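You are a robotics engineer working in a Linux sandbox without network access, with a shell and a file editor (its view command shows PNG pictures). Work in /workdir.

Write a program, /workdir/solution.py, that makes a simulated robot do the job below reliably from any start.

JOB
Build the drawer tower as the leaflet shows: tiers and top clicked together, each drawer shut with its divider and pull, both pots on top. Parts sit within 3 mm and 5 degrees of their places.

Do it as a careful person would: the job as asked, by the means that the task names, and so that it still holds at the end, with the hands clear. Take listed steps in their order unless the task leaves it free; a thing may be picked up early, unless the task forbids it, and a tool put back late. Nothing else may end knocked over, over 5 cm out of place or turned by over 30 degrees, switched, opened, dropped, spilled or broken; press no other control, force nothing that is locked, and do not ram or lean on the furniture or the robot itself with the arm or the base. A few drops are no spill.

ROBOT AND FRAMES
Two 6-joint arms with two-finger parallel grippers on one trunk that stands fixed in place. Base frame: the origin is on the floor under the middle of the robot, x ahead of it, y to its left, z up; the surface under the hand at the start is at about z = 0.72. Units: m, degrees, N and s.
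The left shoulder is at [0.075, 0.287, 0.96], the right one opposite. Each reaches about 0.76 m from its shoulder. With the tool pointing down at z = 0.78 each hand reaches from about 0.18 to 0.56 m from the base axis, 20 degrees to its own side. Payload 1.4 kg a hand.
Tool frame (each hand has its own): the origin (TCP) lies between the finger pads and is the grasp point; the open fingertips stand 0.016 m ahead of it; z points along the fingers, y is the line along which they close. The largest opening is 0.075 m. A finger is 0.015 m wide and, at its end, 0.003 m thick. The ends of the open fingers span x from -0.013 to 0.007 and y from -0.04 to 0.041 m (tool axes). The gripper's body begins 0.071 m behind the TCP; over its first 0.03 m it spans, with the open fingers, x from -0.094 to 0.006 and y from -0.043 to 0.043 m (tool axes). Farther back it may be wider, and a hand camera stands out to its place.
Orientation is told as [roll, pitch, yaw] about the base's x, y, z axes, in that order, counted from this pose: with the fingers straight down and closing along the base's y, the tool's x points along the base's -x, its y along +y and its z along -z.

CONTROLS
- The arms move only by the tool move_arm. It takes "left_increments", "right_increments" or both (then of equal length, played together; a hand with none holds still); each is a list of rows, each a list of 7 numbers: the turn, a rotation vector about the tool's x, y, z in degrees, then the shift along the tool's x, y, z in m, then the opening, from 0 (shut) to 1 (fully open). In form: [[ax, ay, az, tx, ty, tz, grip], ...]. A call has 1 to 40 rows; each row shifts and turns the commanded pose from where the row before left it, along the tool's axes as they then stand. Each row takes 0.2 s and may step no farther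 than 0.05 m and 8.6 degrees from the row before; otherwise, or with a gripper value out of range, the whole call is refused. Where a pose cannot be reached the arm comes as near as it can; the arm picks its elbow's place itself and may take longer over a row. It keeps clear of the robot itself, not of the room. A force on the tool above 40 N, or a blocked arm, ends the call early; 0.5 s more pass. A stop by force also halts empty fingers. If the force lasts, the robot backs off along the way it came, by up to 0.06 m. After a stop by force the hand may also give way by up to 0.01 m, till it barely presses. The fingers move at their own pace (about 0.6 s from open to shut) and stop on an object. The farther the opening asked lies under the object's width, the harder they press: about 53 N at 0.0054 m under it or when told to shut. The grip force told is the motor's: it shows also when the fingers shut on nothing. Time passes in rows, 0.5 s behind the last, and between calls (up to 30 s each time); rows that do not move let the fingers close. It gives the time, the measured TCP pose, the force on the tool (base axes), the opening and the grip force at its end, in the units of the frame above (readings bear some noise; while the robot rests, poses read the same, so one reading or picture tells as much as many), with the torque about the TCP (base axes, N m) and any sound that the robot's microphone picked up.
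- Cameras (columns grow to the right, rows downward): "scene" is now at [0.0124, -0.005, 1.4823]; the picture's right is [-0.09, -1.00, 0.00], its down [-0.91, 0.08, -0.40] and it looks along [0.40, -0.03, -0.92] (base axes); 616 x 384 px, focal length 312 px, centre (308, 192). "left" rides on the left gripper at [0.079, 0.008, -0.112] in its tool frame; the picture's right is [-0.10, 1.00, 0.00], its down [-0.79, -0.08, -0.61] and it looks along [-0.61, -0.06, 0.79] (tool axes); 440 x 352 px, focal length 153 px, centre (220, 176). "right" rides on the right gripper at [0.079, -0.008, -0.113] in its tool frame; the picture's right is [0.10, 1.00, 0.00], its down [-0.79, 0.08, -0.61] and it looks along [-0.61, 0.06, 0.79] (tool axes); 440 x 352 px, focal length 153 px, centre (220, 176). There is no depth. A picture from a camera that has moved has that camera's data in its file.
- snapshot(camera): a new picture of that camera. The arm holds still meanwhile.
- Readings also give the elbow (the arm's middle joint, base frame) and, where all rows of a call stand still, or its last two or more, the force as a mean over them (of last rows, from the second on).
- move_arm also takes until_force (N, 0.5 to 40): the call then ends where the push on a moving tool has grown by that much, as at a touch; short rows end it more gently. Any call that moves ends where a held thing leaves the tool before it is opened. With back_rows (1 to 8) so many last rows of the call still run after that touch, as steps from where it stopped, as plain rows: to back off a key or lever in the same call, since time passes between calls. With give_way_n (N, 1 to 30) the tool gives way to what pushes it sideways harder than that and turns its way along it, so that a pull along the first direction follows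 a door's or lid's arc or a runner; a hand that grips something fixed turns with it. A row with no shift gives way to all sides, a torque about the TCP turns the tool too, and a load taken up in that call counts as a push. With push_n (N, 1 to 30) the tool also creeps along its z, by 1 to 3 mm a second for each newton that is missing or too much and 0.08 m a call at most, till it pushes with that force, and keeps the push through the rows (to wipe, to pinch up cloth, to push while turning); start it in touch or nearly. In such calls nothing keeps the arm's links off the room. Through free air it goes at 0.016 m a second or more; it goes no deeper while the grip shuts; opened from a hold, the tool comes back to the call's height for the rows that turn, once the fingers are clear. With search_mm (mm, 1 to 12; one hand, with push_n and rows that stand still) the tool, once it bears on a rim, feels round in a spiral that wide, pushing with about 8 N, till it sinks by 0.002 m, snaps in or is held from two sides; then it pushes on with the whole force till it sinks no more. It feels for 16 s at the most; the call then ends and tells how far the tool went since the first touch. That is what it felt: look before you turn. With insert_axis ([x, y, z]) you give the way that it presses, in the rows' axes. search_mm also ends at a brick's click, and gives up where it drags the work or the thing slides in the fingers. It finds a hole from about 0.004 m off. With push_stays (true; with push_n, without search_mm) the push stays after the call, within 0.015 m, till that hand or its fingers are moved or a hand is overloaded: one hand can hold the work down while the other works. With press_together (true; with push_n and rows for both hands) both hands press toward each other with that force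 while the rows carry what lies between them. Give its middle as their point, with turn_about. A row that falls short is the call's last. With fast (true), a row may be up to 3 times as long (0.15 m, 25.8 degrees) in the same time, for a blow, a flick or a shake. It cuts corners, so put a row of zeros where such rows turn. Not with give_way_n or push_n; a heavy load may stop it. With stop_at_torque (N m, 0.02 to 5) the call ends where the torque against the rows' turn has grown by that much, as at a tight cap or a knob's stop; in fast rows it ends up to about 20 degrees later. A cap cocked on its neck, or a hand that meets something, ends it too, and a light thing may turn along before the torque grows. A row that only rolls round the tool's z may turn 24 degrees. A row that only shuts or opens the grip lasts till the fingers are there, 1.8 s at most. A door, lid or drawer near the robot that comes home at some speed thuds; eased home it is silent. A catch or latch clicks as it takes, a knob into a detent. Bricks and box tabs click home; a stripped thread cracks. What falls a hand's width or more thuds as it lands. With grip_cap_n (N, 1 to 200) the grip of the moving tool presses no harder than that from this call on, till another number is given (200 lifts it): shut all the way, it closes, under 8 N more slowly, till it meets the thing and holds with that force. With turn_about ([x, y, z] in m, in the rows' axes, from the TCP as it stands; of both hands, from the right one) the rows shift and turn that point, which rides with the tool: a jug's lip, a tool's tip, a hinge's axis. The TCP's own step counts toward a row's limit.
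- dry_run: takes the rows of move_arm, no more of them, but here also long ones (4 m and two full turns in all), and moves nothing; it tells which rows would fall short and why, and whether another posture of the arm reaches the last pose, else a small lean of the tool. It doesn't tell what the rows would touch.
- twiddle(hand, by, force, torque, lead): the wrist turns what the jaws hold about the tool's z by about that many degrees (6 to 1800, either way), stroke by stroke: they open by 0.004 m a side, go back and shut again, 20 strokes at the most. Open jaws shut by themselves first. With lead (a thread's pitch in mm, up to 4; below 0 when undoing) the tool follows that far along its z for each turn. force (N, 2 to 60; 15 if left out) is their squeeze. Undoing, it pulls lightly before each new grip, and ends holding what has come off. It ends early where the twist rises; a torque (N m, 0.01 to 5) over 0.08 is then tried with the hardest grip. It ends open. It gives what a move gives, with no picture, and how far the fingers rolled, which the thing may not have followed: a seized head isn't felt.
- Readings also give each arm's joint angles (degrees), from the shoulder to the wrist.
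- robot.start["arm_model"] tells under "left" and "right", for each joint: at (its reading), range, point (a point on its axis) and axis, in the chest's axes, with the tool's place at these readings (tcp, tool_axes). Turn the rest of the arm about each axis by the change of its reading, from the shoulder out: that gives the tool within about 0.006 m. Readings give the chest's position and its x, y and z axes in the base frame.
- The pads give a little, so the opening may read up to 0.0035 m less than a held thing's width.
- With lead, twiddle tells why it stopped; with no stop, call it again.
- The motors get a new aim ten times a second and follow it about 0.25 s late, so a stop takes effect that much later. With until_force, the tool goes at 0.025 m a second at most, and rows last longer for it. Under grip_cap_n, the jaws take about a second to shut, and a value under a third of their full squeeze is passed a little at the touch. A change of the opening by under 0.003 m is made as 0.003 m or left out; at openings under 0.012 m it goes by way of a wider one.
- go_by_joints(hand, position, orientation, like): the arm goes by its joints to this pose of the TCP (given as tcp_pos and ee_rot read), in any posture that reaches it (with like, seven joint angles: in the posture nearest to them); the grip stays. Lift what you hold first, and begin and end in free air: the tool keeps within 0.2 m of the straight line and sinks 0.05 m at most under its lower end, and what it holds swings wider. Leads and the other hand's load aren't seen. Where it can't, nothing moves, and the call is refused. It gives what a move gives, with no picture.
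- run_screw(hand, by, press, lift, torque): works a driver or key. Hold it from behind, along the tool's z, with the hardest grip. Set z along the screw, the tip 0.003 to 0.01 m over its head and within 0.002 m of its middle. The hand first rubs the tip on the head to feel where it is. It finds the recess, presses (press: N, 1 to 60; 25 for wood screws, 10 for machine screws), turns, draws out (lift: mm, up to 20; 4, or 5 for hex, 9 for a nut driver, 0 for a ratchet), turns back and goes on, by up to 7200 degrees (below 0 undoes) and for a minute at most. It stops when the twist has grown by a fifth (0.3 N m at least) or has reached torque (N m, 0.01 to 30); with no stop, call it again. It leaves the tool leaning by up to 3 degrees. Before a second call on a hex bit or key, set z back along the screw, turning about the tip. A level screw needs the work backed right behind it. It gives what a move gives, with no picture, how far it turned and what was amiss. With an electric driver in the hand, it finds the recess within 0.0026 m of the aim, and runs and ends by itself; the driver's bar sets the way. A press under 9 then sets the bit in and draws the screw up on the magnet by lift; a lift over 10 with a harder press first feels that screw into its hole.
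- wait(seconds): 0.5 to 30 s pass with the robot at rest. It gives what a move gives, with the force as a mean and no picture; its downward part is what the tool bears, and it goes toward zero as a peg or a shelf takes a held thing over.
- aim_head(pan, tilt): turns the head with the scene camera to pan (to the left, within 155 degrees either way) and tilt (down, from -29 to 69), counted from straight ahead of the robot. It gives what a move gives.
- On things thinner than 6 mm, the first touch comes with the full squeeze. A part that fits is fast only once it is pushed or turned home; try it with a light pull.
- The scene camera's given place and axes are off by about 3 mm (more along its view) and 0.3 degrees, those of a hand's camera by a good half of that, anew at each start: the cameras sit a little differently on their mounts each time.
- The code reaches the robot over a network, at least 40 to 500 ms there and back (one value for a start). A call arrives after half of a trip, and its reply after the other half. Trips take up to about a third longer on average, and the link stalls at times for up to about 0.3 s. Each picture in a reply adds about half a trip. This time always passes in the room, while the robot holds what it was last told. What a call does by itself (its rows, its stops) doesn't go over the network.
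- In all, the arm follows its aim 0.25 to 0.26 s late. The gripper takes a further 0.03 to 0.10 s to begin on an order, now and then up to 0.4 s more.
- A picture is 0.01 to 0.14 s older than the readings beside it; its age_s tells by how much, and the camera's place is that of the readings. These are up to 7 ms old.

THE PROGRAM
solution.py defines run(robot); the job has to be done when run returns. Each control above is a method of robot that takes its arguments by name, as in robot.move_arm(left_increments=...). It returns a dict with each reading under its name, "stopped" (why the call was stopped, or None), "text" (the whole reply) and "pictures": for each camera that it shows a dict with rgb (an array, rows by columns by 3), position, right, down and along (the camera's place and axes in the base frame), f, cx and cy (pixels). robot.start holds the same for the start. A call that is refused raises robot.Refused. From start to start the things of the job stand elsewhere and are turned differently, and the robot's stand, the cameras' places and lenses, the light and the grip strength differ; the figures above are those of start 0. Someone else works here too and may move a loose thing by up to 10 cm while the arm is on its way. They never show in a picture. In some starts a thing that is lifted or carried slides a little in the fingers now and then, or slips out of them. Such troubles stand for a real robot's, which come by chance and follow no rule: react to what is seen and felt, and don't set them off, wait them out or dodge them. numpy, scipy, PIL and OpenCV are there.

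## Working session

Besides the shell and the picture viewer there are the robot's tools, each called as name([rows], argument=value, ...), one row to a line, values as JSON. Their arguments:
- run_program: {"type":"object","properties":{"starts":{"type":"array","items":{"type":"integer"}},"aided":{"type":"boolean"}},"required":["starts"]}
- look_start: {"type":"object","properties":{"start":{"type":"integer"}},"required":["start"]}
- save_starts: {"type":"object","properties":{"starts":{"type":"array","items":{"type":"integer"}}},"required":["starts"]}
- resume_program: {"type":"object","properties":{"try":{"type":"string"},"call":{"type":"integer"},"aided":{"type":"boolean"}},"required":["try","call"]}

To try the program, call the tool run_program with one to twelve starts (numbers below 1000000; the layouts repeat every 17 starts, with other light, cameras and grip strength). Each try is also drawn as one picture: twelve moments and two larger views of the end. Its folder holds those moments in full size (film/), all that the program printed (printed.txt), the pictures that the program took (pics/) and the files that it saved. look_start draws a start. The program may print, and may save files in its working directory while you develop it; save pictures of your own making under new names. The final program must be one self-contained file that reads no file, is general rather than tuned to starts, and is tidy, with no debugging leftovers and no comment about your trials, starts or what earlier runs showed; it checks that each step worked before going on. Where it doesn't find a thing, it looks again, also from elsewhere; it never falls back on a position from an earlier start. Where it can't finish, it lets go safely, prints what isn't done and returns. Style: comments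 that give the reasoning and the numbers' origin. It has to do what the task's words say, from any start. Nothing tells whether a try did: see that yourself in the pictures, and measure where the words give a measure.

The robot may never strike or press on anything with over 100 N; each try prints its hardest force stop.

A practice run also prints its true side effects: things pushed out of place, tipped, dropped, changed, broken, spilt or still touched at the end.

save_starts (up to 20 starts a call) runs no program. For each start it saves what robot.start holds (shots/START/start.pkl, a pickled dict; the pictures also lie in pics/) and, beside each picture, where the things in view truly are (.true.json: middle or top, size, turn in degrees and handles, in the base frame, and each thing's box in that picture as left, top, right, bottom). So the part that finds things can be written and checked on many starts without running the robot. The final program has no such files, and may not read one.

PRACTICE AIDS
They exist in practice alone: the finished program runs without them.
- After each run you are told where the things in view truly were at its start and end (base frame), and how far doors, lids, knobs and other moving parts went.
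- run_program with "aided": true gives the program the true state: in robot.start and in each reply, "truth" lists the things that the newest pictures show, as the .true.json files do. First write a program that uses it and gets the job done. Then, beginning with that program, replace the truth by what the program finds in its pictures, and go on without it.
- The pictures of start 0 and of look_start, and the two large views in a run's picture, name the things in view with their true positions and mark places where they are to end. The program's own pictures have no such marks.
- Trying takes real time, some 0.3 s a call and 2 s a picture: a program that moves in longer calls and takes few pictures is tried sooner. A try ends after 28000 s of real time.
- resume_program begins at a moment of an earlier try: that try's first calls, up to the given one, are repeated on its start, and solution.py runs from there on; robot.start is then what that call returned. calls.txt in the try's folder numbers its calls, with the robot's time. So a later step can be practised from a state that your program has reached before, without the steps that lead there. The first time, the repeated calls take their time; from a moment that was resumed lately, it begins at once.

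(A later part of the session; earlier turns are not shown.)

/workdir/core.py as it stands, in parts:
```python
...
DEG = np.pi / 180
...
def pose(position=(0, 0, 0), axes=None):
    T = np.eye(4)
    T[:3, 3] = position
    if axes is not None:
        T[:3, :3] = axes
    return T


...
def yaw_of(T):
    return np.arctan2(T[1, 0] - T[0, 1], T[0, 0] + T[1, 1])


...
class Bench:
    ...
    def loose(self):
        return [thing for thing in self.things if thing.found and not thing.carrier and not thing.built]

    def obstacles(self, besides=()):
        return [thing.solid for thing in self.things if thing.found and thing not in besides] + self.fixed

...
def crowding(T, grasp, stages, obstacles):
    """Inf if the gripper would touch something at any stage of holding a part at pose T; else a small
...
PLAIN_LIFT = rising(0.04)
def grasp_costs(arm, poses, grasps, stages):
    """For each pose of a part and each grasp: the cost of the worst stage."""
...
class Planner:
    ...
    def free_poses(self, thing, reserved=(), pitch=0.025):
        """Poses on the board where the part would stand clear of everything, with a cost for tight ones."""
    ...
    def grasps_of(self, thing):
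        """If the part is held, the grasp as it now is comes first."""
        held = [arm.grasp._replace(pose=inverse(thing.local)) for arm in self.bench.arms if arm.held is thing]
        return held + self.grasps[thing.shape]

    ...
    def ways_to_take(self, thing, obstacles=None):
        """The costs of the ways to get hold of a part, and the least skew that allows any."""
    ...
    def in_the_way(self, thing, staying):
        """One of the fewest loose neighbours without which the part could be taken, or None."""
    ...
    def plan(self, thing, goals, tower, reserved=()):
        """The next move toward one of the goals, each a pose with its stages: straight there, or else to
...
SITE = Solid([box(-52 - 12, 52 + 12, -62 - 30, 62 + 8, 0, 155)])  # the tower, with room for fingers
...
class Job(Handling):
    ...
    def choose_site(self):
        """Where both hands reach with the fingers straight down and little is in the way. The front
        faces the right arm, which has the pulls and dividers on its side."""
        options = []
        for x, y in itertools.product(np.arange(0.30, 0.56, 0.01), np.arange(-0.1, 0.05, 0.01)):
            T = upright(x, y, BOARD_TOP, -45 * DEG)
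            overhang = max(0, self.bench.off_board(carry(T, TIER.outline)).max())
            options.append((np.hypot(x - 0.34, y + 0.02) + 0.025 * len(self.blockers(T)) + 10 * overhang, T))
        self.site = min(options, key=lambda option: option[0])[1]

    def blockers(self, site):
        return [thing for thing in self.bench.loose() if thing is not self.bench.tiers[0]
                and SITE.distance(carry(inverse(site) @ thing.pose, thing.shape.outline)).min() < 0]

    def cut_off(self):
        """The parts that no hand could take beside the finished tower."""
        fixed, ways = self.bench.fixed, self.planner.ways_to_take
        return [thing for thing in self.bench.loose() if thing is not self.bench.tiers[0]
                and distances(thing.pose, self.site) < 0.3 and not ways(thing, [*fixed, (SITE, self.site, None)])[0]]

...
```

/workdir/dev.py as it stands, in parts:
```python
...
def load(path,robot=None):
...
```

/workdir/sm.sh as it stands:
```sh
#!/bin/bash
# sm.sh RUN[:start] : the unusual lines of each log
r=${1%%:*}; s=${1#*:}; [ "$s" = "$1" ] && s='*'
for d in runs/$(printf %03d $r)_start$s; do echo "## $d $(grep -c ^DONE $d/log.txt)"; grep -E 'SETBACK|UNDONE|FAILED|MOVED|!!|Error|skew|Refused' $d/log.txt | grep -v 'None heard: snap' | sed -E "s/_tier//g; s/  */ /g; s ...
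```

```bash
cd /workdir; cat src/10_geometry.py src/20_shapes.py
```

```text
import contextlib
import functools
import itertools
from collections import namedtuple
from types import SimpleNamespace

import cv2
import numpy as np
from scipy.linalg import block_diag
from scipy.spatial import ConvexHull
from scipy.spatial.transform import Rotation

MM = 1e-3
DEG = np.pi / 180


# ---------------------------------------------------------------------------------------------
# Poses are 4 x 4 matrices. A small motion is (shift, turn) in base axes, about the pose's origin.
# ---------------------------------------------------------------------------------------------

def turn(vector):
    return cv2.Rodrigues(np.asarray(vector, float))[0]


def turn_of(matrix):
    return Rotation.from_matrix(matrix).as_rotvec()


def pose(position=(0, 0, 0), axes=None):
    T = np.eye(4)
    T[:3, 3] = position
    if axes is not None:
        T[:3, :3] = axes
    return T


def upright(x, y, z, yaw=0.0):
    return pose((x, y, z), turn((0, 0, yaw)))


def inverse(T):
    return pose(-T[:3, :3].T @ T[:3, 3], T[:3, :3].T)


def moved(T, motion):
    return pose(T[:3, 3] + motion[:3], turn(motion[3:]) @ T[:3, :3])


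def lifted(T, height):
    return pose(T[:3, 3] + (0, 0, height), T[:3, :3])


def motion_to(goal, T):
    return np.r_[goal[:3, 3] - T[:3, 3], turn_of(goal[:3, :3] @ T[:3, :3].T)]


def distances(poses, T):
    return np.linalg.norm(poses[..., :3, 3] - T[:3, 3], axis=-1)


def carry(T, points):
    return points @ T[:3, :3].T + T[:3, 3]


def yaw_of(T):
    return np.arctan2(T[1, 0] - T[0, 1], T[0, 0] + T[1, 1])


def tilt_of(T):
    return np.arccos(np.clip(T[2, 2], -1, 1))


def wrapped(angle):
    return (angle + np.pi) % (2 * np.pi) - np.pi


def unit(v):
    return v / np.maximum(np.linalg.norm(v, axis=-1, keepdims=True), 1e-12)


def squared_up(matrix):
    """The rotation nearest to a matrix of rounded readings."""
    U, _, V = np.linalg.svd(matrix)
    return U @ V


def skew(v):
    return np.array([[0, -v[2], v[1]], [v[2], 0, -v[0]], [-v[1], v[0], 0]])


def lever(offset):
    """Turns a small motion about one origin into the same motion about an origin that far away."""
    matrix = np.eye(6)
    matrix[:3, 3:] = -skew(offset)
    return matrix


def spread(mm, degrees):
    """Standard deviations along and about three axes."""
    return np.r_[np.ones(3) * mm * MM, np.ones(3) * degrees * DEG]


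def alongside(T, other, mm, degrees):
    return (np.abs(motion_to(T, other)) < spread(mm, degrees)).all()


def turned_about(point, vector):
    R = turn(vector)
    return pose(point - R @ point, R)


# ---------------------------------------------------------------------------------------------
# Shapes, in mm. A part's origin is the middle of its underside, its front is -y. The sizes were
# measured on close-up pictures of the parts from several sides.
# ---------------------------------------------------------------------------------------------

def box(x0, x1, y0, y1, z0, z1):
    return np.array(list(itertools.product((x0, x1), (y0, y1), (z0, z1))), float)


def both_sides(*boxes):
    return list(boxes) + [(-b[1], -b[0]) + b[2:] for b in boxes]


def square_frame(x, y, inner, outer, z0, z1):
    return [(x - outer, x - inner, y - outer, y + outer, z0, z1), (x + inner, x + outer, y - outer, y + outer, z0, z1),
            (x - inner, x + inner, y - outer, y - inner, z0, z1), (x - inner, x + inner, y + inner, y + outer, z0, z1)]


def circle(radius, z, count, x=0.0, y=0.0):
    angles = np.arange(count) * 2 * np.pi / count
    return np.c_[x + radius * np.cos(angles), y + radius * np.sin(angles), np.full(count, z)]


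class Solid:
    """A union of convex lumps, each given by its corners: hides what is behind it, and collides."""

    def __init__(self, lumps):
        self.lumps = [np.asarray(lump, float) * MM for lump in lumps]
        faces = [np.unique(ConvexHull(lump).equations.round(7), axis=0) for lump in self.lumps]
        most = max(map(len, faces))
        self.planes = np.array([np.resize(f, (most, 4)) for f in faces])
        corners = np.vstack(self.lumps)
        self.low, self.high = corners.min(0), corners.max(0)
        self.middle = (self.low + self.high) / 2
        self.radius = np.linalg.norm(corners - self.middle, axis=1).max()

    def distance(self, points):
        """How far each point lies outside (never more than the true distance)."""
        return (self.planes[..., :3] @ points.T + self.planes[..., 3:]).max(1).min(0)

    def hit(self, origin, rays):
        """For unit rays: how far the first face is (inf for a miss), and its normal."""
        normals = self.planes[..., :3]
        height = normals @ origin + self.planes[..., 3]
        slope = normals @ rays.T
        with np.errstate(divide='ignore', invalid='ignore'):
            depth = -height[..., None] / slope
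        entering = np.where(slope < 0, depth, -np.inf)
        near = entering.max(1)
        near[(near > np.where(slope >= 0, depth, np.inf).min(1)) | (near < 0)] = np.inf
        lump, index = near.argmin(0), np.arange(len(rays))
        return near[lump, index], normals[lump, entering[lump, :, index].argmax(1)]

    def skin(self, spacing):
        """Points along the lumps' edges and across their faces."""
        points = []
        for lump in self.lumps:
            for face in ConvexHull(lump).simplices:
                for a, b in itertools.combinations(lump[face], 2):
                    points.append(np.linspace(a, b, int(np.linalg.norm(b - a) / spacing) + 2))
        points = np.vstack(points)
        return points[np.unique((points / spacing * 1.5).round(), axis=0, return_index=True)[1]]


class Shape(Solid):
    """A solid with points along its outer edges, each with the normals of the two faces that meet
    there and the radius to which the edge is rounded. Turned by its period, it is the same again."""

    def __init__(self, boxes, spacing, rounding=0.0, rims=(), lumps=(), posts=(), period=360):
        super().__init__([box(*b[:6]) for b in boxes] + list(lumps))
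        edges = []
        limits = np.array([b[:6] for b in boxes], float).reshape(-1, 3, 2)
        for b, axis, i, j in itertools.product(range(len(boxes)), range(3), (0, 1), (0, 1)):
            u, v = [k for k in range(3) if k != axis]
            first, second = np.eye(3)[u] * (2 * i - 1), np.eye(3)[v] * (2 * j - 1)
            low, high = limits[b, axis]
            count = max(1, int((high - low) / spacing))
            points = np.zeros((count, 3))
            points[:, axis] = low + (high - low) * (np.arange(count) + 0.5) / count
            points[:, u], points[:, v] = limits[b, u, i], limits[b, v, j]
            # An edge of one box is an edge of the whole only where no other box adjoins it.
            for offset in (first - second, second - first, first + second):
                probe = (points + 0.05 * offset)[:, None]
                points = points[~((probe > limits[..., 0]) & (probe < limits[..., 1])).all(2).any(1)]
            radius = boxes[b][6] if len(boxes[b]) > 6 else rounding
            edges += [np.r_[p, first, second, radius] for p in points]
        for x, y, z, radius, outward, up in rims:
            for d in circle(1, 0, int(2 * np.pi * radius / spacing)):
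                edges.append(np.r_[d * radius + (x, y, z), d * outward, 0, 0, up, rounding])
        # A cylinder's outline is that of a square post with its four edges rounded all the way.
        for radius, height in posts:
            for a, b, z in itertools.product((-1, 1), (-1, 1), np.arange(spacing, height - 1, spacing)):
                edges.append(np.r_[a * radius, b * radius, z, a, 0, 0, 0, b, 0, radius])
        edges = np.array(edges)
        self.points, self.rounding = edges[:, :3] * MM, edges[:, 9] * MM
        self.first, self.second = edges[:, 3:6], edges[:, 6:9]
        self.outline, self.period = self.skin(8 * MM), period * DEG


TIER = Shape(both_sides((43, 52, -62, 62, 6.7, 44)) + [(-52, 52, -62, 62, 0, 6.7), (-43, 43, 57.5, 62, 6.7, 44)], 3, 0.3,
             lumps=[box(x - 2, x + 2, y - 2, y + 2, 44, 50) for x in (-47.5, 47.5) for y in (-45, 55)])
DRAWER = Shape(both_sides((39.4, 42.4, -59.4, 59.4, 4, 35), (11, 39.4, -59.4, -56.4, 4, 35),
                          (35.4, 39.4, 7, 10, 4, 32), (35.4, 39.4, 14, 17, 4, 32))
               + [(-42.4, 42.4, -59.4, 59.4, 0, 4), (-39.4, 39.4, 56.4, 59.4, 4, 35), (-11, 11, -59.4, -56.4, 4, 15.5)],
               3, 0.3)
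TRAY = Shape(both_sides((49, 52, -62, 62, 9, 21)) + square_frame(20, -28, 20.6, 22.8, 9, 15)
             + [(-52, 52, -62, 62, 0, 9), (-49, 49, -62, -59, 9, 21), (-49, 49, 59, 62, 9, 21)], 3, 0.3,
             rims=[(-20, 28, 15, 22.7, -1, 1), (-20, 28, 15, 24.9, 1, 1)])
PULL = Shape([(-8, 8, -12, 2, 0, 18.5, 1.5), (-15, 15, 2, 5, 0, 19.5), (-10.5, 10.5, 5, 9, 0, 19.5),
              (-15, 15, 9, 12, 0, 19.5)], 1.3, 0.7)
DIVIDER = Shape([(-39, 39, -1.5, 1.5, 0, 30)], 1.5, 0.3, period=180)
POT = Shape(square_frame(0, 0, 17, 20, 3, 34) + [(-20, 20, -20, 20, 0, 3)], 2, 0.3, period=90)
CUP = Shape([], 2, 0.3, rims=[(0, 0, 60, 22, 1, 1), (0, 0, 60, 19, -1, 1), (0, 0, 0, 22, 1, -1)], posts=[(22, 60)],
            lumps=[np.vstack([circle(22, 0, 16), circle(22, 60, 16)])], period=1)
HOLDER = Shape([(-30, 30, -7, -2, 0, 9), (-30, 30, 2, 7, 0, 9)], 3)


def finger_slice(z, back, thickness):
    return [(x, y, z) for x in (back, 7) for y in (0, thickness)]


# The gripper in its tool frame: a finger (its pad at y = 0) is a blade that widens and thickens
# toward its root. Behind the fingers come their slide, the motor, and the camera on its stalk.
FINGER_SLICES = [finger_slice(16, -8.5, 3), finger_slice(-12, -33, 8.5), finger_slice(-40, -60, 19),
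                 finger_slice(-50, -94, 23), finger_slice(-71, -94, 23)]
FINGERS = {side: Solid([np.array(a + b) * (1, side, 1) for a, b in zip(FINGER_SLICES, FINGER_SLICES[1:])])
           for side in (-1, 1)}
PALM = Solid([box(-94, 7, -43, 43, -101, -63), box(-80, -8, -36, 36, -215, -101)])
STALK = Solid([box(64, 100, -24, 24, -135, -98), box(-8, 70, -12, 12, -150, -115)])
# The plate that carries both arms, in the base frame.
PLATE = Solid([box(-70, 160, -415, 415, 782, 850)])
# Where the leaflet may be, counted from the middle of the board with x toward its far edge.
LEAFLET = Solid([[(x + lean, y, z) for x in (205, 400) for y in (-260, 260) for lean, z in ((0, 0), (70, 300))]])
```

```bash
cd /workdir; cat src/40_arm.py
```

```text
# ---------------------------------------------------------------------------------------------
# The arms. "Angles" are those of the links, which differ from what the motors read.
# ---------------------------------------------------------------------------------------------

JOINTS = [0, 1, 3, 4, 5, 6]  # of the seven readings, the third belongs to no joint
FINGERS_DOWN = np.diag([-1.0, 1.0, -1.0])
FULL_OPENING = 0.075
# Measured in free air: how far friction keeps each motor behind its aim, the play between motor and
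# link to either side (only the unloaded first joint shows it), the trunk's lean, and how far each
# joint gives per metre that the gripper's weight has of leverage on it.
LAG = np.array([0.16, 0.33, 0.25, 0.2, 0.22, 0.25]) * DEG
PLAY = np.array([0.13, 0, 0, 0, 0, 0]) * DEG
LEAN = np.array([0, -1.1 * DEG, 0])
SAG = np.array([0, 0.7, 1.5, 5, 10, 10]) * DEG
STIFFNESS = np.array([75, 75, 75, 11.5, 11.5, 11.5])  # N m a radian, from pressing on the board
GRIPPER_WEIGHT_AT = np.array([-0.03, 0, -0.11])
UNEXPLAINED = np.array([0.07, 0.04, 0.06, 0.1, 0.1, 0.15]) * DEG  # what that model leaves, anew after a move
# The gripper as the robot sees it when it keeps clear of itself; this and trunk_gaps are fitted to dry_run.
KEPT_OFF = Solid([box(-89, 7, -65, 65, -130, -41), box(-45, 8, -48, 48, -41, 16), box(0, 93, -19, 19, -139, -109)]).skin(0.02)


def trunk_gaps(tools):
    """How far each tool pose is from where the robot stops short of its plate or of an arm's foot."""
    x, y, z = (KEPT_OFF @ tools[:, :3, :3].swapaxes(1, 2) + tools[:, None, :3, 3]).T
    plate = np.max([x - 0.16, np.abs(y) - 0.435, 0.782 - z, z - 0.863], 0)
    foot = np.maximum(np.hypot(x - 0.06, np.abs(y) - 0.3) - 0.062, 0.8 - z)
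    return np.minimum(plate, foot).min(0)


class Chain:
    """The arm's kinematics, for many sets of angles at once."""

    def __init__(self, start, side):
        model = start['arm_model'][side]
        chest = pose(start['chest position'], np.array(start['chest axes']).T)
        self.zero, self.limits = np.radians(model['at'])[JOINTS], np.radians(model['range'])[JOINTS]
        self.points = carry(chest, np.array(model['point'])[JOINTS])
        self.axes = unit(np.array(model['axis'])[JOINTS] @ chest[:3, :3].T)
        self.tool = chest @ pose(model['tcp'], squared_up(np.array(model['tool_axes']).T))
        self.twists = np.array([np.r_[np.c_[skew(axis), np.cross(point, axis)], [np.zeros(4)]]
                                for axis, point in zip(self.axes, self.points)])

    def forward(self, angles):
        """The tool's poses, and their motion with each joint."""
        change = (angles - self.zero)[..., None, None]
        steps = np.eye(4) + np.sin(change) * self.twists + (1 - np.cos(change)) * (self.twists @ self.twists)
        for joint in range(1, 6):
            steps[..., joint, :, :] = steps[..., joint - 1, :, :] @ steps[..., joint, :, :]
        T = steps[..., 5, :, :] @ self.tool
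        axes = (steps[..., :3, :3] @ self.axes[:, :, None])[..., 0]
        points = (steps[..., :3, :3] @ self.points[:, :, None])[..., 0] + steps[..., :3, 3]
        return T, np.concatenate([np.cross(axes, T[..., None, :3, 3] - points), axes], -1).swapaxes(-1, -2)

    def usual_angles(self, goals):
        """A start for solve: elbow up, the wrist straight, turned and rolled toward the goals."""
        wrist = goals[:, :3, 3] - 0.15 * goals[:, :3, 2] - self.points[0]
        home = self.tool[:3, 3] - self.points[0]
        angles = np.tile(np.radians([0, 30, 85, 60, 90, 0]), (len(goals), 1))
        angles[:, 0] = self.zero[0] + self.axes[0, 2] * (np.arctan2(wrist[:, 1], wrist[:, 0]) - np.arctan2(*home[1::-1]))
        T, jacobian = self.forward(angles)
        left = T[:, :3, :3].swapaxes(1, 2) @ goals[:, :3, :3]
        sense = (jacobian[:, 3:, 5] * T[:, :3, 2]).sum(1)
        angles[:, 5] = sense * np.arctan2(left[:, 1, 0] - left[:, 0, 1], left[:, 0, 0] + left[:, 1, 1])
        return angles

    def solve(self, goals, near=None):
        """The angles for each goal, and whether they meet it."""
        angles = self.usual_angles(goals) if near is None else np.ones((len(goals), 1)) * near
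        unsolved = np.arange(len(goals))
        for _ in range(16):
            T, jacobian = self.forward(angles[unsolved])
            miss = np.c_[goals[unsolved, :3, 3] - T[:, :3, 3], turn_of(goals[unsolved, :3, :3] @ T[:, :3, :3].swapaxes(1, 2))]
            across = jacobian.swapaxes(1, 2)
            step = np.linalg.solve(across @ jacobian + 1e-5 * np.eye(6), across @ miss[..., None])[..., 0]
            angles[unsolved] += step / np.maximum(np.abs(step).max(1, keepdims=True) / 0.5, 1)
            unsolved = unsolved[np.abs(miss).max(1) > 3e-5]
            if not len(unsolved):
                break
        angles[:, 5] = wrapped(angles[:, 5])
        return angles, ~np.isin(np.arange(len(goals)), unsolved)


class Hand(Frame):
    """Where the tool truly is. Its values: each joint's offset, sag and passing error, and the shift and
    turn of the arm's foot. The deviations are those that pictures of the parts showed between arms."""

    def __init__(self, belief, chain, motors):
        deviations = np.r_[np.array([0.3, 1, 1, 3, 3, 3]) * DEG, np.array([0, 1.5, 2.5, 2, 3, 3]) * DEG, UNEXPLAINED,
                           spread((8, 5, 4), (0.4, 0.3, 0.3))]
        super().__init__(belief, np.eye(4), deviations)
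        self.chain, self.motors, self.play = chain, motors, np.zeros(6)
        self.barred = []  # tool poses at which the robot stopped short of itself

    def leverage(self, angles):
        T, jacobian = self.chain.forward(angles)
        arm = (T[..., :3, :3] @ GRIPPER_WEIGHT_AT)[..., None]
        return jacobian[..., 4, :] * arm[..., 0, :] - jacobian[..., 3, :] * arm[..., 1, :] - jacobian[..., 2, :]

    def misreading(self, angles):
        """By how much the links' angles exceed the motors', play aside."""
        offset, sag, passing, _ = self.belief.values[self.slot].reshape(4, 6)
        return offset + passing + (SAG + sag) * self.leverage(angles)

    def refresh(self):
        error, foot = self.belief.values[self.slot[18:]], self.chain.points[0]
        self.foot = pose(error[:3]) @ turned_about(foot, LEAN + error[3:])
        self.angles = self.motors + self.play + self.misreading(self.motors)
        T, jacobian = self.chain.forward(self.angles)
        self.pose = self.foot @ T
        self.jacobian = self.share_of(None)
        self.jacobian[:, self.slot] = np.c_[jacobian, jacobian * self.leverage(self.motors), jacobian, lever(T[:3, 3] - foot)]

    def advance(self, track):
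        """Takes note of the motors' angles in the order in which they were passed."""
        travel = 0.0
        for motors in track:
            self.play = np.clip(self.play - (motors - self.motors), -PLAY, PLAY)
            travel += np.abs(motors - self.motors).max()
            self.motors = motors
        kept, slot = np.exp(-travel / (8 * DEG)), self.slot[12:18]
        self.belief.mix(slot, kept * np.eye(len(self.belief.values))[slot], np.sqrt(1 - kept ** 2) * UNEXPLAINED)
        values = self.belief.values.copy()
        values[slot] *= kept
        self.belief.set(values)

    def unsettle(self):
        self.loosen(np.r_[np.zeros(12), 4 * UNEXPLAINED, np.zeros(6)])

    def poses(self, angles):
        return self.foot @ self.chain.forward(angles)[0]

    def solve(self, goals, near=None):
        """The angles for each goal, and how far the motors then stay inside their ranges (-1 out of reach)."""
        angles, met = self.chain.solve(inverse(self.foot) @ np.asarray(goals), near)
        motors, limits = angles - self.misreading(angles), self.chain.limits
        return angles, np.where(met, np.minimum(motors - limits[:, 0], limits[:, 1] - motors).min(1), -1)

    def trunk_room(self, angles):
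        """The gaps to the trunk, up to 5 cm; less near poses where it has proved to be closer."""
        tools, room = self.chain.forward(angles - self.misreading(angles))[0], np.full(len(angles), 0.05)
        near = tools[:, 0, 3] < 0.36
        room[near] = np.minimum(trunk_gaps(tools[near]), 0.05)
        for T in self.barred:
            apart = distances(tools, T) + 0.08 * np.linalg.norm(tools[:, :3, :3] - T[:3, :3], axis=(1, 2))
            room -= np.clip(trunk_gaps(T[None]) + 4 * MM, 4 * MM, 0.06) * np.clip(2 - apart / 0.04, 0, 1)
        return room


class Arm:
    """Moves one arm through given link angles, making up for friction and play."""

    def __init__(self, robot, belief, side):
        self.robot, self.side, self.reply = robot, side, robot.start
        self.chain = Chain(robot.start, side)
        self.hand = Hand(belief, self.chain, self.read_motors())
        self.mount = inverse(self.read_pose()) @ camera_pose(robot.start['pictures'][side])
        self.camera = Frame(belief, self.mount, spread((1.7, 1.7, 2.2), 0.2), self.hand)
        self.held, self.opening = None, FULL_OPENING
        # The aim is what the motors were last told, heading the way each last went (-1 to 1), and
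        # droop what lies between aim and motors besides friction, as from a load.
        self.aim, self.heading, self.droop = self.hand.motors, np.zeros(6), np.zeros(6)
        self.in_step, self.snaps = True, 0
        self.bound_for, self.shunned = None, []  # the angles of its last errand, and of those that came to grief

    def reading(self, name):
        return self.reply[self.side + '_' + name]

    def read_pose(self):
        R = Rotation.from_euler('xyz', self.reading('ee_rot'), degrees=True).as_matrix()
        return pose(self.reading('tcp_pos'), R @ FINGERS_DOWN)

    def read_motors(self):
        """The pose reads finer than the joint angles do, so these are worked out from it."""
        return self.chain.solve(self.read_pose()[None], np.radians(self.reading('joint angles'))[JOINTS])[0][0]

    def note(self, reply, track=()):
        self.reply = reply
        self.snaps += 'snap' in str(reply.get('heard'))
        self.hand.advance([*track, self.read_motors()])

    def solids(self):
        T, half = self.hand.pose, self.reading('gripper_width') / 2
        return [(PALM, T, None), (STALK, T, None)] + [(FINGERS[s], T @ pose((0, s * half, 0)), None) for s in (-1, 1)]

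    def picture(self):
        reply = self.robot.snapshot(camera=self.side)
        picture = reply['pictures'][self.side]
        self.snaps += 'snap' in str(reply.get('heard'))
        tool = camera_pose(picture) @ inverse(self.mount)
        self.hand.advance(self.chain.solve(tool[None], self.hand.motors)[0])
        return picture

    def aims_for(self, path, pace, extra):
        """The motors' aims for a path, cut into rows; also the heading at its end."""
        angles, heading, aims = self.hand.angles, self.heading, [self.aim]
        for target, more in zip(path, extra):
            heading = np.clip(heading + (target - angles) / (0.04 * DEG), -1, 1)
            aim = target - self.hand.misreading(target) + (PLAY + LAG) * heading + self.droop + more
            speeds = np.einsum('kij,j->ki', self.chain.forward(np.linspace(aims[-1], aim, 12))[1], aim - aims[-1])
            shift, turning = np.linalg.norm(speeds.reshape(-1, 2, 3), axis=2).max(0)
            count = int(max(shift / pace, max(turning, np.abs(aim - aims[-1]).max()) / (7.5 * DEG))) + 1
            aims += list(np.linspace(aims[-1], aim, count + 1)[1:])
            angles = target
        return aims[1:], heading

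    def increments(self, aims):
        poses = self.chain.forward(np.array([self.aim, *aims]))[0]
        steps = [inverse(a) @ b for a, b in zip(poses, poses[1:])]
        return [np.r_[np.degrees(turn_of(T[:3, :3])), T[:3, 3], self.opening / FULL_OPENING].tolist() for T in steps]

    def follow(self, path, pace=0.04, free=True, extra=None, **options):
        """Goes through a list of angles, pace metres a row at most. Tells whether all rows ran."""
        aims, heading = self.aims_for(path, pace, np.zeros((len(path), 6)) if extra is None else extra)
        for first in range(0, len(aims), 40):
            part = slice(first, first + 40)
            reply = self.robot.move_arm(**{self.side + '_increments': self.increments(aims[part])}, **options)
            if reply['stopped'] or 'out of reach' in reply['text']:
                self.note(reply)
                if "robot's body" in reply['text']:
                    self.hand.barred.append(self.read_pose())
                self.lose_step()
                return False
            self.note(reply, aims[part][:-2] if free else ())
            self.aim = aims[part][-1]
        self.heading = heading
        if free:
            behind = self.aim - self.hand.motors - LAG * heading - self.droop
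            if (np.abs(self.chain.forward(self.aim)[1] @ behind) > spread(25, 5)).any():  # far more than friction explains
                self.lose_step()
                return False
            self.droop += 0.5 * np.clip(behind, -DEG, DEG)
        return True

    def give(self, angles, force, point):
        """How far the joints give when the tool presses down with a force at a point. Aiming that much
        beyond the contact presses straight, where aiming lower would bend the soft wrist aside."""
        T, jacobian = self.chain.forward(angles)
        push = np.array([0, 0, -force])
        return jacobian.T @ np.r_[push, np.cross(point - (self.hand.foot @ T)[:3, 3], push)] / STIFFNESS

    def lose_step(self):
        """After a stop the commanded pose is known only roughly: about where the arm is."""
        self.aim, self.heading, self.droop, self.in_step = self.hand.motors, np.zeros(6), np.zeros(6), False

    def regain_step(self):
        """In free air: go_by_joints takes an absolute pose, which makes the commanded one known again."""
        if not self.in_step:
            self.aim = self.hand.motors
            T = self.chain.forward(self.aim)[0]
            angles = Rotation.from_matrix(T[:3, :3] @ FINGERS_DOWN).as_euler('xyz', degrees=True)
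            with contextlib.suppress(self.robot.Refused):  # as at a joint's limit; it is tried again before the next way
                self.note(self.robot.go_by_joints(hand=self.side, position=T[:3, 3].tolist(), orientation=angles.tolist(),
                                                  like=self.reading('joint angles')))
                self.in_step = True
            self.heading, self.droop = np.zeros(6), np.zeros(6)

    def line(self, *goals, spacing=0.01):
        """The angles for straight lines through these tool poses; None if out of reach."""
        poses = [self.hand.pose]
        for goal in goals:
            start = poses[-1]
            motion = motion_to(goal, start)
            count = int(max(np.linalg.norm(motion[:3]) / spacing, np.linalg.norm(motion[3:]) / (4 * DEG))) + 1
            poses += [moved(start, motion * (i + 1) / count) for i in range(count)]
        angles, margin = self.hand.solve(poses[1:], self.hand.angles)
        return list(angles) if margin.min() > 0 else None

    def grip(self, opening, **options):
        self.opening = opening
        rows = [[0, 0, 0, 0, 0, 0, opening / FULL_OPENING]]
        self.note(self.robot.move_arm(**{self.side + '_increments': rows}, **options))
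        return self.reading('gripper_width')
```

```bash
cd /workdir; cat src/30_vision.py
```

```text
# ---------------------------------------------------------------------------------------------
# Vision: the edges of the known shapes are laid over the edges in the pictures.
# ---------------------------------------------------------------------------------------------

# Each colour as (ln red/green, ln blue/green), which shading leaves alone.
COLOURS = {'board': (-0.21, 0.23), 'purple': (0.13, 0.51), 'pink': (0.51, 0.28), 'teal': (-0.75, -0.04),
           'yellow': (0.14, -1.02), 'blue': (-0.62, 0.56), 'orange': (0.66, -0.88), 'green': (-1.05, -0.96),
           'grey': (-0.02, 0.00), 'wood': (0.20, -0.38)}
EDGE_NOISE = 0.5  # px; several times the grain's effect, as neighbouring points share their errors
EDGE_SLACK = 0.45 * MM  # how far a true edge may lie from the drawn one; it counts from close by
SHAPE_NOISE = spread(0.15, 0.1)  # no picture tells a pose better than the shapes are known
SIZE_NOISE = 0.6 * MM  # of a shape's apparent radius, which is all that tells its distance


def sigmoid(x):
    return 1 / (1 + np.exp(-np.clip(x, -30, 30)))


def lookup(image, pixels, method=cv2.INTER_LINEAR):
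    shape = pixels.shape[:-1]
    pixels = pixels.reshape(-1, shape[-1], 2).astype(np.float32)
    values = cv2.remap(image, pixels, None, method, borderMode=cv2.BORDER_REPLICATE)
    return values.reshape(shape + image.shape[2:])


def camera_pose(picture):
    return pose(picture['position'], squared_up(np.array([picture['right'], picture['down'], picture['along']]).T))


class View:
    """A picture, with the frame of its camera and the share of each colour in each pixel."""

    def __init__(self, picture, frame):
        self.rgb, self.frame = np.asarray(picture['rgb'], np.float32), frame
        self.f, self.centre = picture['f'], np.array([picture['cx'], picture['cy']]) - 0.5
        self.smooth = cv2.GaussianBlur(self.rgb, (0, 0), 0.7)
        self.slopes = [cv2.Sobel(self.smooth, -1, *order) / 8 for order in ((1, 0), (0, 1))]
        logs = np.log(self.smooth + 4)
        self.chroma = np.dstack([logs[..., 0] - logs[..., 1], logs[..., 2] - logs[..., 1]])

    def light_on(self, board_pixels):
        """The colour cast and the exposure, from pixels of which most show the board; None if too few do."""
        columns, rows = board_pixels.astype(int).T
        casts, levels, cast = self.chroma[rows, columns] - COLOURS['board'], self.smooth[rows, columns, 1], 0
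        for width in (0.22, 0.12, 0.08):
            near = np.linalg.norm(casts - cast, axis=1) < width
            if near.sum() < 25:
                return None
            cast = np.median(casts[near], 0).astype(np.float32)
        return cast, np.median(levels[near])

    def sort_colours(self, cast, level):
        chroma = self.chroma - cast
        # Gloss bleaches a colour, so it may lie anywhere on a stretch of its line from grey.
        odds = {}
        for name, colour in COLOURS.items():
            colour = np.float32(colour)
            least, most = (1, 1) if name in ('grey', 'wood') else (0.8, 1.2) if name == 'board' else (0.65, 2)
            along = np.clip(chroma @ colour / (colour @ colour), least, most)
            miss = ((chroma - along[..., None] * colour) ** 2).sum(2)
            odds[name] = 1 / (miss + 0.004) ** 3
        total = sum(odds.values())
        self.share = {name: value / total for name, value in odds.items()}
        self.share['grey'] *= sigmoid((self.smooth[..., 1] / level - 0.7) * 12)  # the gripper is grey too, but dark

    @property
    def eye(self):
        return self.frame.pose[:3, 3]

    def local(self, points):
        return (points - self.eye) @ self.frame.pose[:3, :3]

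    def project(self, points):
        local = self.local(points)
        return local[..., :2] / np.maximum(local[..., 2:], 1e-3) * self.f + self.centre

    def rays(self, pixels):
        return unit(np.c_[(pixels - self.centre) / self.f, np.ones(len(pixels))]) @ self.frame.pose[:3, :3].T

    def on_level(self, pixels, z):
        rays = self.rays(pixels)
        return self.eye + rays * (z - self.eye[2]) / np.minimum(rays[:, 2:], -1e-3)

    def pixel_size(self, point):
        return np.linalg.norm(point - self.eye) / self.f

    def inside(self, pixels, border=4):
        return ((pixels > border) & (pixels < np.array(self.rgb.shape[1::-1]) - 1 - border)).all(-1)

    def first_hits(self, pixels, solids):
        """Per pixel: the depth, the index among solids and the normal of the nearest surface."""
        rays = self.rays(pixels)
        depth, owner, normal = np.full(len(rays), np.inf), np.full(len(rays), -1), np.zeros((len(rays), 3))
        for index, (solid, T, _) in enumerate(solids):
            offset = carry(T, solid.middle) - self.eye
            near = np.flatnonzero(offset @ offset - (rays @ offset).clip(0) ** 2 < solid.radius ** 2)
            if len(near):
                d, n = solid.hit(carry(inverse(T), self.eye), rays[near] @ T[:3, :3])
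                closer = d < depth[near]
                near = near[closer]
                depth[near], owner[near], normal[near] = d[closer], index, n[closer] @ T[:3, :3].T
        return depth, owner, normal


class Edges:
    """The edge points that a view should show of a thing at pose T, among other solids."""

    def __init__(self, view, thing, T, others, most=None):
        self.view, self.thing, self.own = view, thing, view.share[thing.colour]
        shape = thing.shape
        chosen = slice(None, None, max(1, len(shape.points) // most) if most else 1)
        first, second, radius = shape.first[chosen], shape.second[chosen], shape.rounding[chosen, None]
        axis = shape.points[chosen] - radius * (first + second)
        sight = unit(carry(inverse(T), view.eye) - axis)
        a, b = (first * sight).sum(1, keepdims=True), (second * sight).sum(1, keepdims=True)
        # With one face turned away the edge is an outline, which touches the rounding at a tangent;
        # with both in sight it is a crease, seen at the rounding's middle.
        outline = a * b < 0
        outward = unit(np.where(outline, np.abs(b) * first + np.abs(a) * second, first + second))
        self.points, self.tangents, self.outline = axis + radius * outward, np.cross(first, second), outline[:, 0]
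        pixels, self.normals, stretch = self.drawn(T)
        side = ((view.project(carry(T, self.points + 1e-4 * outward)) - pixels) * self.normals).sum(1)
        self.tangents[side < 0] *= -1  # so that each normal in the picture points away from the thing
        self.normals[side < 0] *= -1
        local = view.local(carry(T, self.points))
        reach = np.linalg.norm(local, axis=1)
        keep = (np.maximum(a, b)[:, 0] > 0.02) & (self.outline | (radius[:, 0] < 1 * MM))
        keep &= view.inside(pixels) & (local[:, 2] > 0.02) & (stretch * reach / view.f > 0.3)
        self.slack = np.hypot(1, EDGE_SLACK * view.f / np.maximum(local[:, 2], 0.02))  # the unit of misses, in px
        self.select(keep)
        pixels, reach = pixels[keep], reach[keep]

        solids = [(shape, T, thing.colour)] + others
        probes = pixels[None] + np.array([-2.0, -0.8, 0.8, 2.0, 0.0])[:, None, None] * self.normals
        depth, owner, normal = view.first_hits(probes.reshape(-1, 2), solids)
        depth, owner, normal = depth.reshape(5, -1), owner.reshape(5, -1), normal.reshape(5, -1, 3)
        same = np.array([colour == thing.colour for _, _, colour in solids] + [False])[owner]
        self.border = self.outline & same[1] & ~same[2] & ~same[3]
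        self.alone = np.all([(owner[i] == owner[i + 1]) & (np.linalg.norm(normal[i] - normal[i + 1], axis=1) < 0.6)
                             for i in (0, 2)], 0)
        # What stands in front may lie a little elsewhere than believed, so keep off its borders.
        self.select((depth[4] > reach - 2.5 * MM) & ~((owner > 0) & (depth < reach - 3 * MM)).any(0))

    def __len__(self):
        return len(self.points)

    def select(self, keep):
        for name in ('points', 'tangents', 'normals', 'outline', 'slack', 'border', 'alone'):
            if hasattr(self, name):
                setattr(self, name, getattr(self, name)[keep])

    def drawn(self, T):
        """Where the points fall in the picture, the edges' normals there, and px per m along them."""
        pixels = self.view.project(carry(T, self.points))
        along = self.view.project(carry(T, self.points + 1e-4 * self.tangents)) - pixels
        return pixels, unit(along)[:, ::-1] * (1, -1), np.linalg.norm(along, axis=1) / 1e-4

    def scores(self, T, shifts):
        """How well the picture bears out pose T with each of many shifts, from 0 to about 1."""
        if len(self) < 4:
            return np.zeros(len(shifts))
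        pixels = self.view.project(carry(T, self.points)[:, None] + shifts)
        normals = self.drawn(T)[1][:, None]
        slope = sum(lookup(s, pixels) * normals[..., k, None] for k, s in enumerate(self.view.slopes))
        strength = np.minimum(np.linalg.norm(slope, axis=2) / 8, 1)
        within = lookup(self.own, pixels - 1.5 * normals)
        contrast = (within - lookup(self.own, pixels + 1.5 * normals))[self.border].sum(0) / max(self.border.sum(), 10)
        return 0.6 * contrast + 0.5 * (strength * within).mean(0)

    def measure(self, reach):
        """Finds each point's edge within reach, as the steepest step in colour."""
        pixels, self.normals, _ = self.drawn(self.thing.pose)
        offsets = np.arange(-reach - 0.75, reach + 0.76, 0.25)
        across = self.normals * self.slack[:, None]
        line = pixels[:, None] + offsets[:, None] * across[:, None]
        along = (self.normals[:, ::-1] * (-1, 1))[:, None]
        profile = sum(lookup(self.view.rgb, line + k * along, cv2.INTER_CUBIC) for k in (-1, 0, 1)) / 3
        steep = np.linalg.norm(profile[:, 4:] - profile[:, :-4], axis=2)
        offsets, line = offsets[3:-3], line[:, 3:-3]
        before, peak, after = steep[:, :-2], steep[:, 1:-1], steep[:, 2:]
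        step = 1.5 * self.normals[:, None]
        within, without = lookup(self.own, line - step), lookup(self.own, line + step)
        fitting = np.where(self.border[:, None], within * (1.25 - without), np.maximum(within, without)) + 0.02
        merit = (peak > before) * (peak >= after) * np.minimum(peak, 30) * fitting
        merit *= np.exp(-1.2 * (offsets / reach) ** 2)
        best = np.arange(len(pixels)), merit.argmax(1)
        a, b, c = before[best], peak[best], after[best]
        offset = offsets[best[1]] + 0.125 * (a - c) / np.minimum(a - 2 * b + c, -1e-6)
        self.found = pixels + offset[:, None] * across
        self.weights = (merit[best] > 0) * np.clip((b - 5) / 15, 0, 1) * np.minimum(2 * fitting[best], 1)
        # A thin wall's edges could be taken for each other, so wide searches use the borders alone.
        self.weights *= np.where(self.border, 1, 0.4 if reach < 2 else 0.03) * np.where(self.alone, 1, 0.4)

    def misses(self):
        """The points' misses, and their change with a motion of the thing against the camera."""
        view, T = self.view, self.thing.pose
        world = carry(T, self.points)
        local, normals = view.local(world), self.normals / self.slack[:, None]
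        pull = np.c_[normals, -(normals * local[:, :2]).sum(1) / local[:, 2]] * view.f / local[:, 2:]
        pull = pull @ view.frame.pose[:3, :3].T
        return ((view.project(world) - self.found) * normals).sum(1), np.c_[pull, np.cross(world - T[:3, 3], pull)]

    def hits(self):
        return (np.abs(self.misses()[0]) < 0.9) & (self.weights > 0.04)

    def support(self):
        """The share of the border points that lie on an edge of the right colour."""
        return self.hits()[self.border].sum() / max(self.border.sum(), 1)

    def inner_support(self):
        """The same for all points but those on a thin wall's inner edges, which blur into each other."""
        chosen = self.border | self.alone
        return self.hits()[chosen].sum() / max(chosen.sum(), 1)

    def evidence(self):
        """For comparing poses: points on an edge count for a pose, the others against it."""
        return (self.hits() * (1.5 - np.abs(self.misses()[0])) - 0.5).sum()


def search(view, things, others, pivot, radius, turns, reluctance=0.0):
    """Tries the things together at a grid of shifts in the pivot's xy plane and at turns about its z;
    the farthest lose the reluctance from their score. Returns the best score and its transform."""
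    pitch = 1.5 * view.pixel_size(pivot[:3, 3])
    axis = np.arange(-int(radius / pitch), int(radius / pitch) + 1) * pitch
    shifts = np.array([(x, y, 0) for x in axis for y in axis if np.hypot(x, y) <= radius]) @ pivot[:3, :3].T
    results, drawn_at = [], np.inf
    for angle in turns:
        spin = turned_about(pivot[:3, 3], angle * pivot[:3, 2])
        poses = [spin @ thing.pose for thing in things]
        if abs(angle - drawn_at) > 9 * DEG:
            solids = [(thing.shape, T, thing.colour) for thing, T in zip(things, poses)]
            sets = [Edges(view, thing, poses[i], solids[:i] + solids[i + 1:] + others, 300)
                    for i, thing in enumerate(things)]
            drawn_at = angle
        scores = sum(edges.scores(T, shifts) * len(edges) for edges, T in zip(sets, poses))
        scores = scores / max(1, sum(map(len, sets)))
        scores = scores - reluctance * ((shifts ** 2).sum(1) / radius ** 2 + (angle / max(*turns, DEG)) ** 2)
        results.append((scores.max(), pose(shifts[scores.argmax()]) @ spin))
    return max(results, key=lambda result: result[0])


def fit(view, things, solids_besides, reach, guesses=None):
    """Updates the belief so that the things' drawn edges lie on the seen ones, sought within a reach (px)
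    that shrinks. A guess is a transform that a search found for a thing; it only sets where the fit
    starts. Returns each thing's Edges."""
    belief = view.frame.belief
    prior, covariance = belief.values, belief.covariance
    reaches = [px for px in (6, 4, 3, 2, 1.5, 1) if px <= reach]

    def update(terms):
        H, g = np.zeros_like(covariance), np.zeros_like(prior)
        for thing, stiffness, slope in terms:
            rows = thing.against(view.frame)
            H += rows.T @ stiffness @ rows
            g += rows.T @ slope
        system = np.eye(len(prior)) + covariance @ H
        belief.set(prior + np.linalg.solve(system, covariance @ (H @ (belief.values - prior) - g)))
        return system

    if guesses:
        stiffness = np.diag(spread(1, 1) ** -2)
        update([(thing, stiffness, -stiffness @ motion_to(guess @ thing.pose, thing.pose))
                for thing, guess in guesses.items()])
    for stage, reach in enumerate(reaches):
        if stage in (0, len(reaches) - 2):
            sets = [Edges(view, thing, thing.pose, solids_besides([thing])) for thing in things]
            sets = [edges for edges in sets if len(edges)]
        for edges in sets:
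            edges.measure(reach)
        for softness in (0.6, 0.3, 0.25):
            terms = []
            for edges in sets:
                miss, rows = edges.misses()
                weighted = rows.T * edges.weights / (1 + (miss / (softness * reach)) ** 2) / EDGE_NOISE ** 2
                depth = np.r_[edges.thing.pose[:3, 3] - view.eye, 0, 0, 0] * SIZE_NOISE / edges.thing.shape.radius
                damping = np.linalg.inv(np.eye(6) + weighted @ rows @ (np.diag(SHAPE_NOISE ** 2) + np.outer(depth, depth)))
                terms.append((edges.thing, damping @ weighted @ rows, damping @ weighted @ miss))
            system = update(terms)
    posterior = np.linalg.solve(system, covariance)
    belief.covariance = (posterior + posterior.T) / 2
    return {edges.thing: edges for edges in sets}
```

```bash
cd /workdir; cat > t27.py <<'E'
from dev import *
j=load('runs/041_start237/ck_b70.pkl'); b=j.bench
print(j.site[:2,3],[(x.name,x.pose[:2,3].round(3),round(yaw_of(x.pose)/DEG)) for x in b.loose()])
print('cut',[(t.name,t.pose[:2,3]) for t in j.cut_off()], 'blockers',[t.name for t in j.blockers(j.site)])
for t in b.pulls:
  print(t.pose[:2,3],t.examined)
  for ob in ([*b.fixed],[*b.fixed,(SITE,j.site,None)],None):
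    w,k=j.planner.ways_to_take(t,ob); print('   ',k/DEG,[(a.side,j.planner.grasps[t.shape][i].pose[:3,0].round(1),round(c,1)) for (a,i),c in w.items()][:4])
  print(j.planner.in_the_way(t,[]),j.planner.plan(t,[],(SITE,j.site,None)))
E
python3 t27.py; ./sm.sh 41:237 200 | head -40
```

```text
[ 0.33 -0.03] [('purple tier', array([0.43 , 0.094]), -89), ('pink tier', array([0.466, 0.437]), -34), ('teal tier', array([0.443, 0.25 ]), -85), ('top tray', array([ 0.488, -0.081]), 0), ('drawer', array([ 0.289, -0.306]), 90), ('drawer', array([0.272, 0.273]), -93), ('drawer', array([0.235, 0.37 ]), 173), ('clip pot', array([0.308, 0.135]), 48), ('pen cup', array([ 0.414, -0.307]), 0), ('divider', array([ 0.439, -0.208]), 91), ('divider', array([ 0.387, -0.208]), 89), ('divider', array([ 0.492, -0.207]), 90), ('pull', array([ 0.232, -0.199]), 163), ('pull', array([ 0.295, -0.195]), 60), ('pull', array([ 0.189, -0.078]), 118)]
cut [('pull', array([ 0.189, -0.078]))] blockers []
[ 0.232 -0.199] True
    [0. 0.] [('right', array([1. , 0. , 0.3]), np.float64(0.5)), ('right', array([1. , 0. , 0.3]), np.float64(0.8)), ('right', array([0.9, 0. , 0.5]), np.float64(1.0)), ('right', array([0.9, 0. , 0.5]), np.float64(1.2))]
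    [0. 0.] [('right', array([1. , 0. , 0.3]), np.float64(0.5)), ('right', array([1. , 0. , 0.3]), np.float64(0.8)), ('right', array([0.9, 0. , 0.5]), np.float64(1.0)), ('right', array([0.9, 0. , 0.5]), np.float64(1.2))]
    [0. 0.] [('right', array([1. , 0. , 0.3]), np.float64(0.5)), ('right', array([1. , 0. , 0.3]), np.float64(0.8)), ('right', array([0., 1., 0.]), np.float64(1.1)), ('right', array([0., 1., 0.]), np.float64(1.3))]
None Move(arm=<core.Arm object at 0x7f3605003d90>, grasp=Grasp(pose=array([[ 0.966,  0.   ,  0.259, -0.004],
       [ 0.   , -1.   ,  0.   ,  0.   ],
       [ 0.259,  0.   , -0.966,  0.021],
       [ 0.   ,  0.   ,  0.   ,  1.   ]]), width=0.024, opening=0.038, cost=np.float64(0.18367346938775508)), goal=array([[-0.387, -0.922,  0.   ,  0.239],
       [ 0.922, -0.387,  0.   , -0.157],
       [ 0.   ,  0.   ,  1.   ,  0.726],
       [ 0.   ,  0.   ,  0.   ,  1.   ]]), skew=array([0., 0.]))
[ 0.295 -0.195] True
    [0. 0.] [('left', array([ 1. ,  0. , -0.3]), np.float64(1.7)), ('left', array([ 1. ,  0. , -0.3]), np.float64(2.0)), ('left', array([ 0.9,  0. , -0.5]), np.float64(1.1)), ('left', array([ 0.9,  0. , -0.5]), np.float64(1.3))]
    [0. 0.] [('left', array([ 0. ,  1. , -0.3]), np.float64(2.4)), ('left', array([ 0. ,  1. , -0.3]), np.float64(2.6)), ('right', array([-0.9,  0. , -0.5]), np.float64(1.1)), ('right', array([-0.9,  0. , -0.5]), np.float64(1.3))]
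    [0. 0.] [('left', array([ 1. ,  0. , -0.3]), np.float64(1.7)), ('left', array([ 1. ,  0. , -0.3]), np.float64(2.0)), ('left', array([ 0.9,  0. , -0.5]), np.float64(1.1)), ('left', array([ 0.9,  0. , -0.5]), np.float64(1.3))]
None Move(arm=<core.Arm object at 0x7f3605003d90>, grasp=Grasp(pose=array([[-1.  ,  0.  ,  0.  ,  0.  ],
       [ 0.  ,  1.  ,  0.  ,  0.  ],
       [ 0.  ,  0.  , -1.  ,  0.02],
       [ 0.  ,  0.  ,  0.  ,  1.  ]]), width=0.024, opening=0.038, cost=np.float64(0.0)), goal=array([[ 0.71 ,  0.704,  0.   ,  0.314],
       [-0.704,  0.71 ,  0.   , -0.207],
       [ 0.   ,  0.   ,  1.   ,  0.726],
       [ 0.   ,  0.   ,  0.   ,  1.   ]]), skew=array([0., 0.]))
[ 0.189 -0.078] True
    [0. 0.] [('left', array([0. , 1. , 0.3]), np.float64(1.6)), ('left', array([0. , 1. , 0.3]), np.float64(1.9)), ('left', array([0. , 0.9, 0.5]), np.float64(1.3)), ('left', array([0. , 0.9, 0.5]), np.float64(1.6))]
    [0. 0.] []
    [0. 0.] [('left', array([0. , 1. , 0.3]), np.float64(1.6)), ('left', array([0. , 1. , 0.3]), np.float64(1.9)), ('left', array([0. , 0.9, 0.5]), np.float64(1.3)), ('left', array([0. , 0.9, 0.5]), np.float64(1.6))]
None None
## runs/041_start237 0
!! [64 t=145 move_arm] stopped in row 2 (right hand): the held thing left the tool; the commanded pose is now the measured one stopped in row 2 (right hand): the held thing left the tool; the commande
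SETBACK n=64 the top tray has slipped out [set_base, clear_away, put_down, slide, check_grip]
SETBACK n=69 there is no way to grasp the pull [set_base, clear_away, fetch]
SETBACK n=70 there is no way to grasp the pull [set_base, clear_away, fetch]
 ...
UNDONE
```

```bash
cd /workdir; cat > t27.py <<'E'
from dev import *
j=load('runs/041_start237/ck_b70.pkl'); b=j.bench; p=j.planner; thing=b.pulls[2] if abs(b.pulls[2].pose[0,3]-.189)<.01 else [t for t in b.pulls if abs(t.pose[0,3]-.189)<.01][0]
tower=(SITE,j.site,None)
grasps=p.grasps_of(thing); starts,skew=p.ways_to_take(thing); print([(a.side,i,round(c,1)) for (a,i),c in starts.items()])
poses,costs=p.free_poses(thing,[tower]); print(len(poses))
costs = costs + 2 * np.linalg.norm(poses[:, :3, 3] - thing.pose[:3, 3], axis=1)
chosen = np.random.default_rng(0).permutation(len(poses))[:500]
poses, costs = poses[chosen], costs[chosen]
ways=sorted(starts,key=starts.get)[:14]
down=np.hstack([grasp_costs(arm, poses, [grasps[index]], PLAIN_LIFT[::3]) for arm, index in ways])
tot=costs+down.min(1); ob=b.obstacles([thing])+[tower]
t=time.time()
for k,i in enumerate(np.argsort(tot)[:200]):
    c=crowding(poses[i],grasps[ways[down[i].argmin()][1]],PLAIN_LIFT,ob)
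    if np.isfinite(c) or k<5: print(k,poses[i][:2,3],round(yaw_of(poses[i])/DEG),tot[i].round(1),c)
print(time.time()-t)
E
python3 t27.py | head -40
```

```text
[('left', 30, np.float64(1.6)), ('left', 31, np.float64(1.9)), ('left', 32, np.float64(1.3)), ('left', 33, np.float64(1.6)), ('right', 30, np.float64(1.1)), ('right', 31, np.float64(1.4)), ('right', 32, np.float64(1.6)), ('right', 33, np.float64(1.9))]
1232
0 [ 0.239 -0.132] 23 0.3 inf
1 [0.238 0.043] 135 0.4 0.4411746021260404
2 [0.238 0.043] 45 0.4 inf
3 [ 0.239 -0.132] 90 0.4 inf
4 [0.238 0.068] 158 0.4 0.4411746021260404
16 [0.238 0.168] 23 0.6 0.7112033751027071
23 [0.238 0.143] 158 0.7 0.4411746021260404
39 [0.263 0.193] 90 0.8 0.44347529122979623
40 [ 0.49  -0.306] -180 0.8 0.4411746021260404
44 [ 0.49  -0.306] -22 0.9 0.4411746021260404
50 [ 0.49  -0.331] -180 0.9 0.4411746021260404
52 [ 0.49  -0.331] 0 0.9 0.4411746021260404
57 [ 0.49  -0.331] -157 0.9 0.7303528525291964
58 [0.238 0.193] 45 0.9 0.5675573343046119
66 [ 0.515 -0.331] -157 1.0 0.4411746021260404
78 [0.337 0.368] -180 1.0 0.4411746021260404
96 [0.337 0.393] 0 1.1 0.4411746021260404
100 [ 0.49  -0.281] 0 1.1 0.4411746021260404
103 [ 0.515 -0.281] 0 1.1 0.4411746021260404
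106 [0.337 0.418] 23 1.1 0.4411746021260404
107 [0.337 0.418] 0 1.1 0.4411746021260404
108 [0.337 0.418] -180 1.1 0.4411746021260404
117 [ 0.315 -0.232] 113 1.2 0.5044215851780443
118 [0.336 0.443] -157 1.2 0.4411746021260404
119 [0.336 0.443] -180 1.2 0.4411746021260404
122 [0.336 0.443] 23 1.2 0.4411746021260404
130 [0.311 0.468] 23 1.2 0.4411746021260404
133 [0.311 0.468] 158 1.2 0.4411746021260404
135 [0.311 0.468] -180 1.2 0.4411746021260404
142 [0.336 0.468] -157 1.2 0.4411746021260404
144 [0.336 0.468] 158 1.2 0.4411746021260404
145 [0.336 0.468] -180 1.2 0.4411746021260404
147 [0.336 0.468] 135 1.2 0.4411746021260404
152 [ 0.515 -0.281] 23 1.2 0.4411746021260404
156 [0.236 0.493] 113 1.2 0.4411746021260404
158 [0.361 0.468] 158 1.2 0.4411746021260404
160 [0.361 0.468] -157 1.2 0.4411746021260404
163 [0.261 0.493] -157 1.2 0.4411746021260404
```

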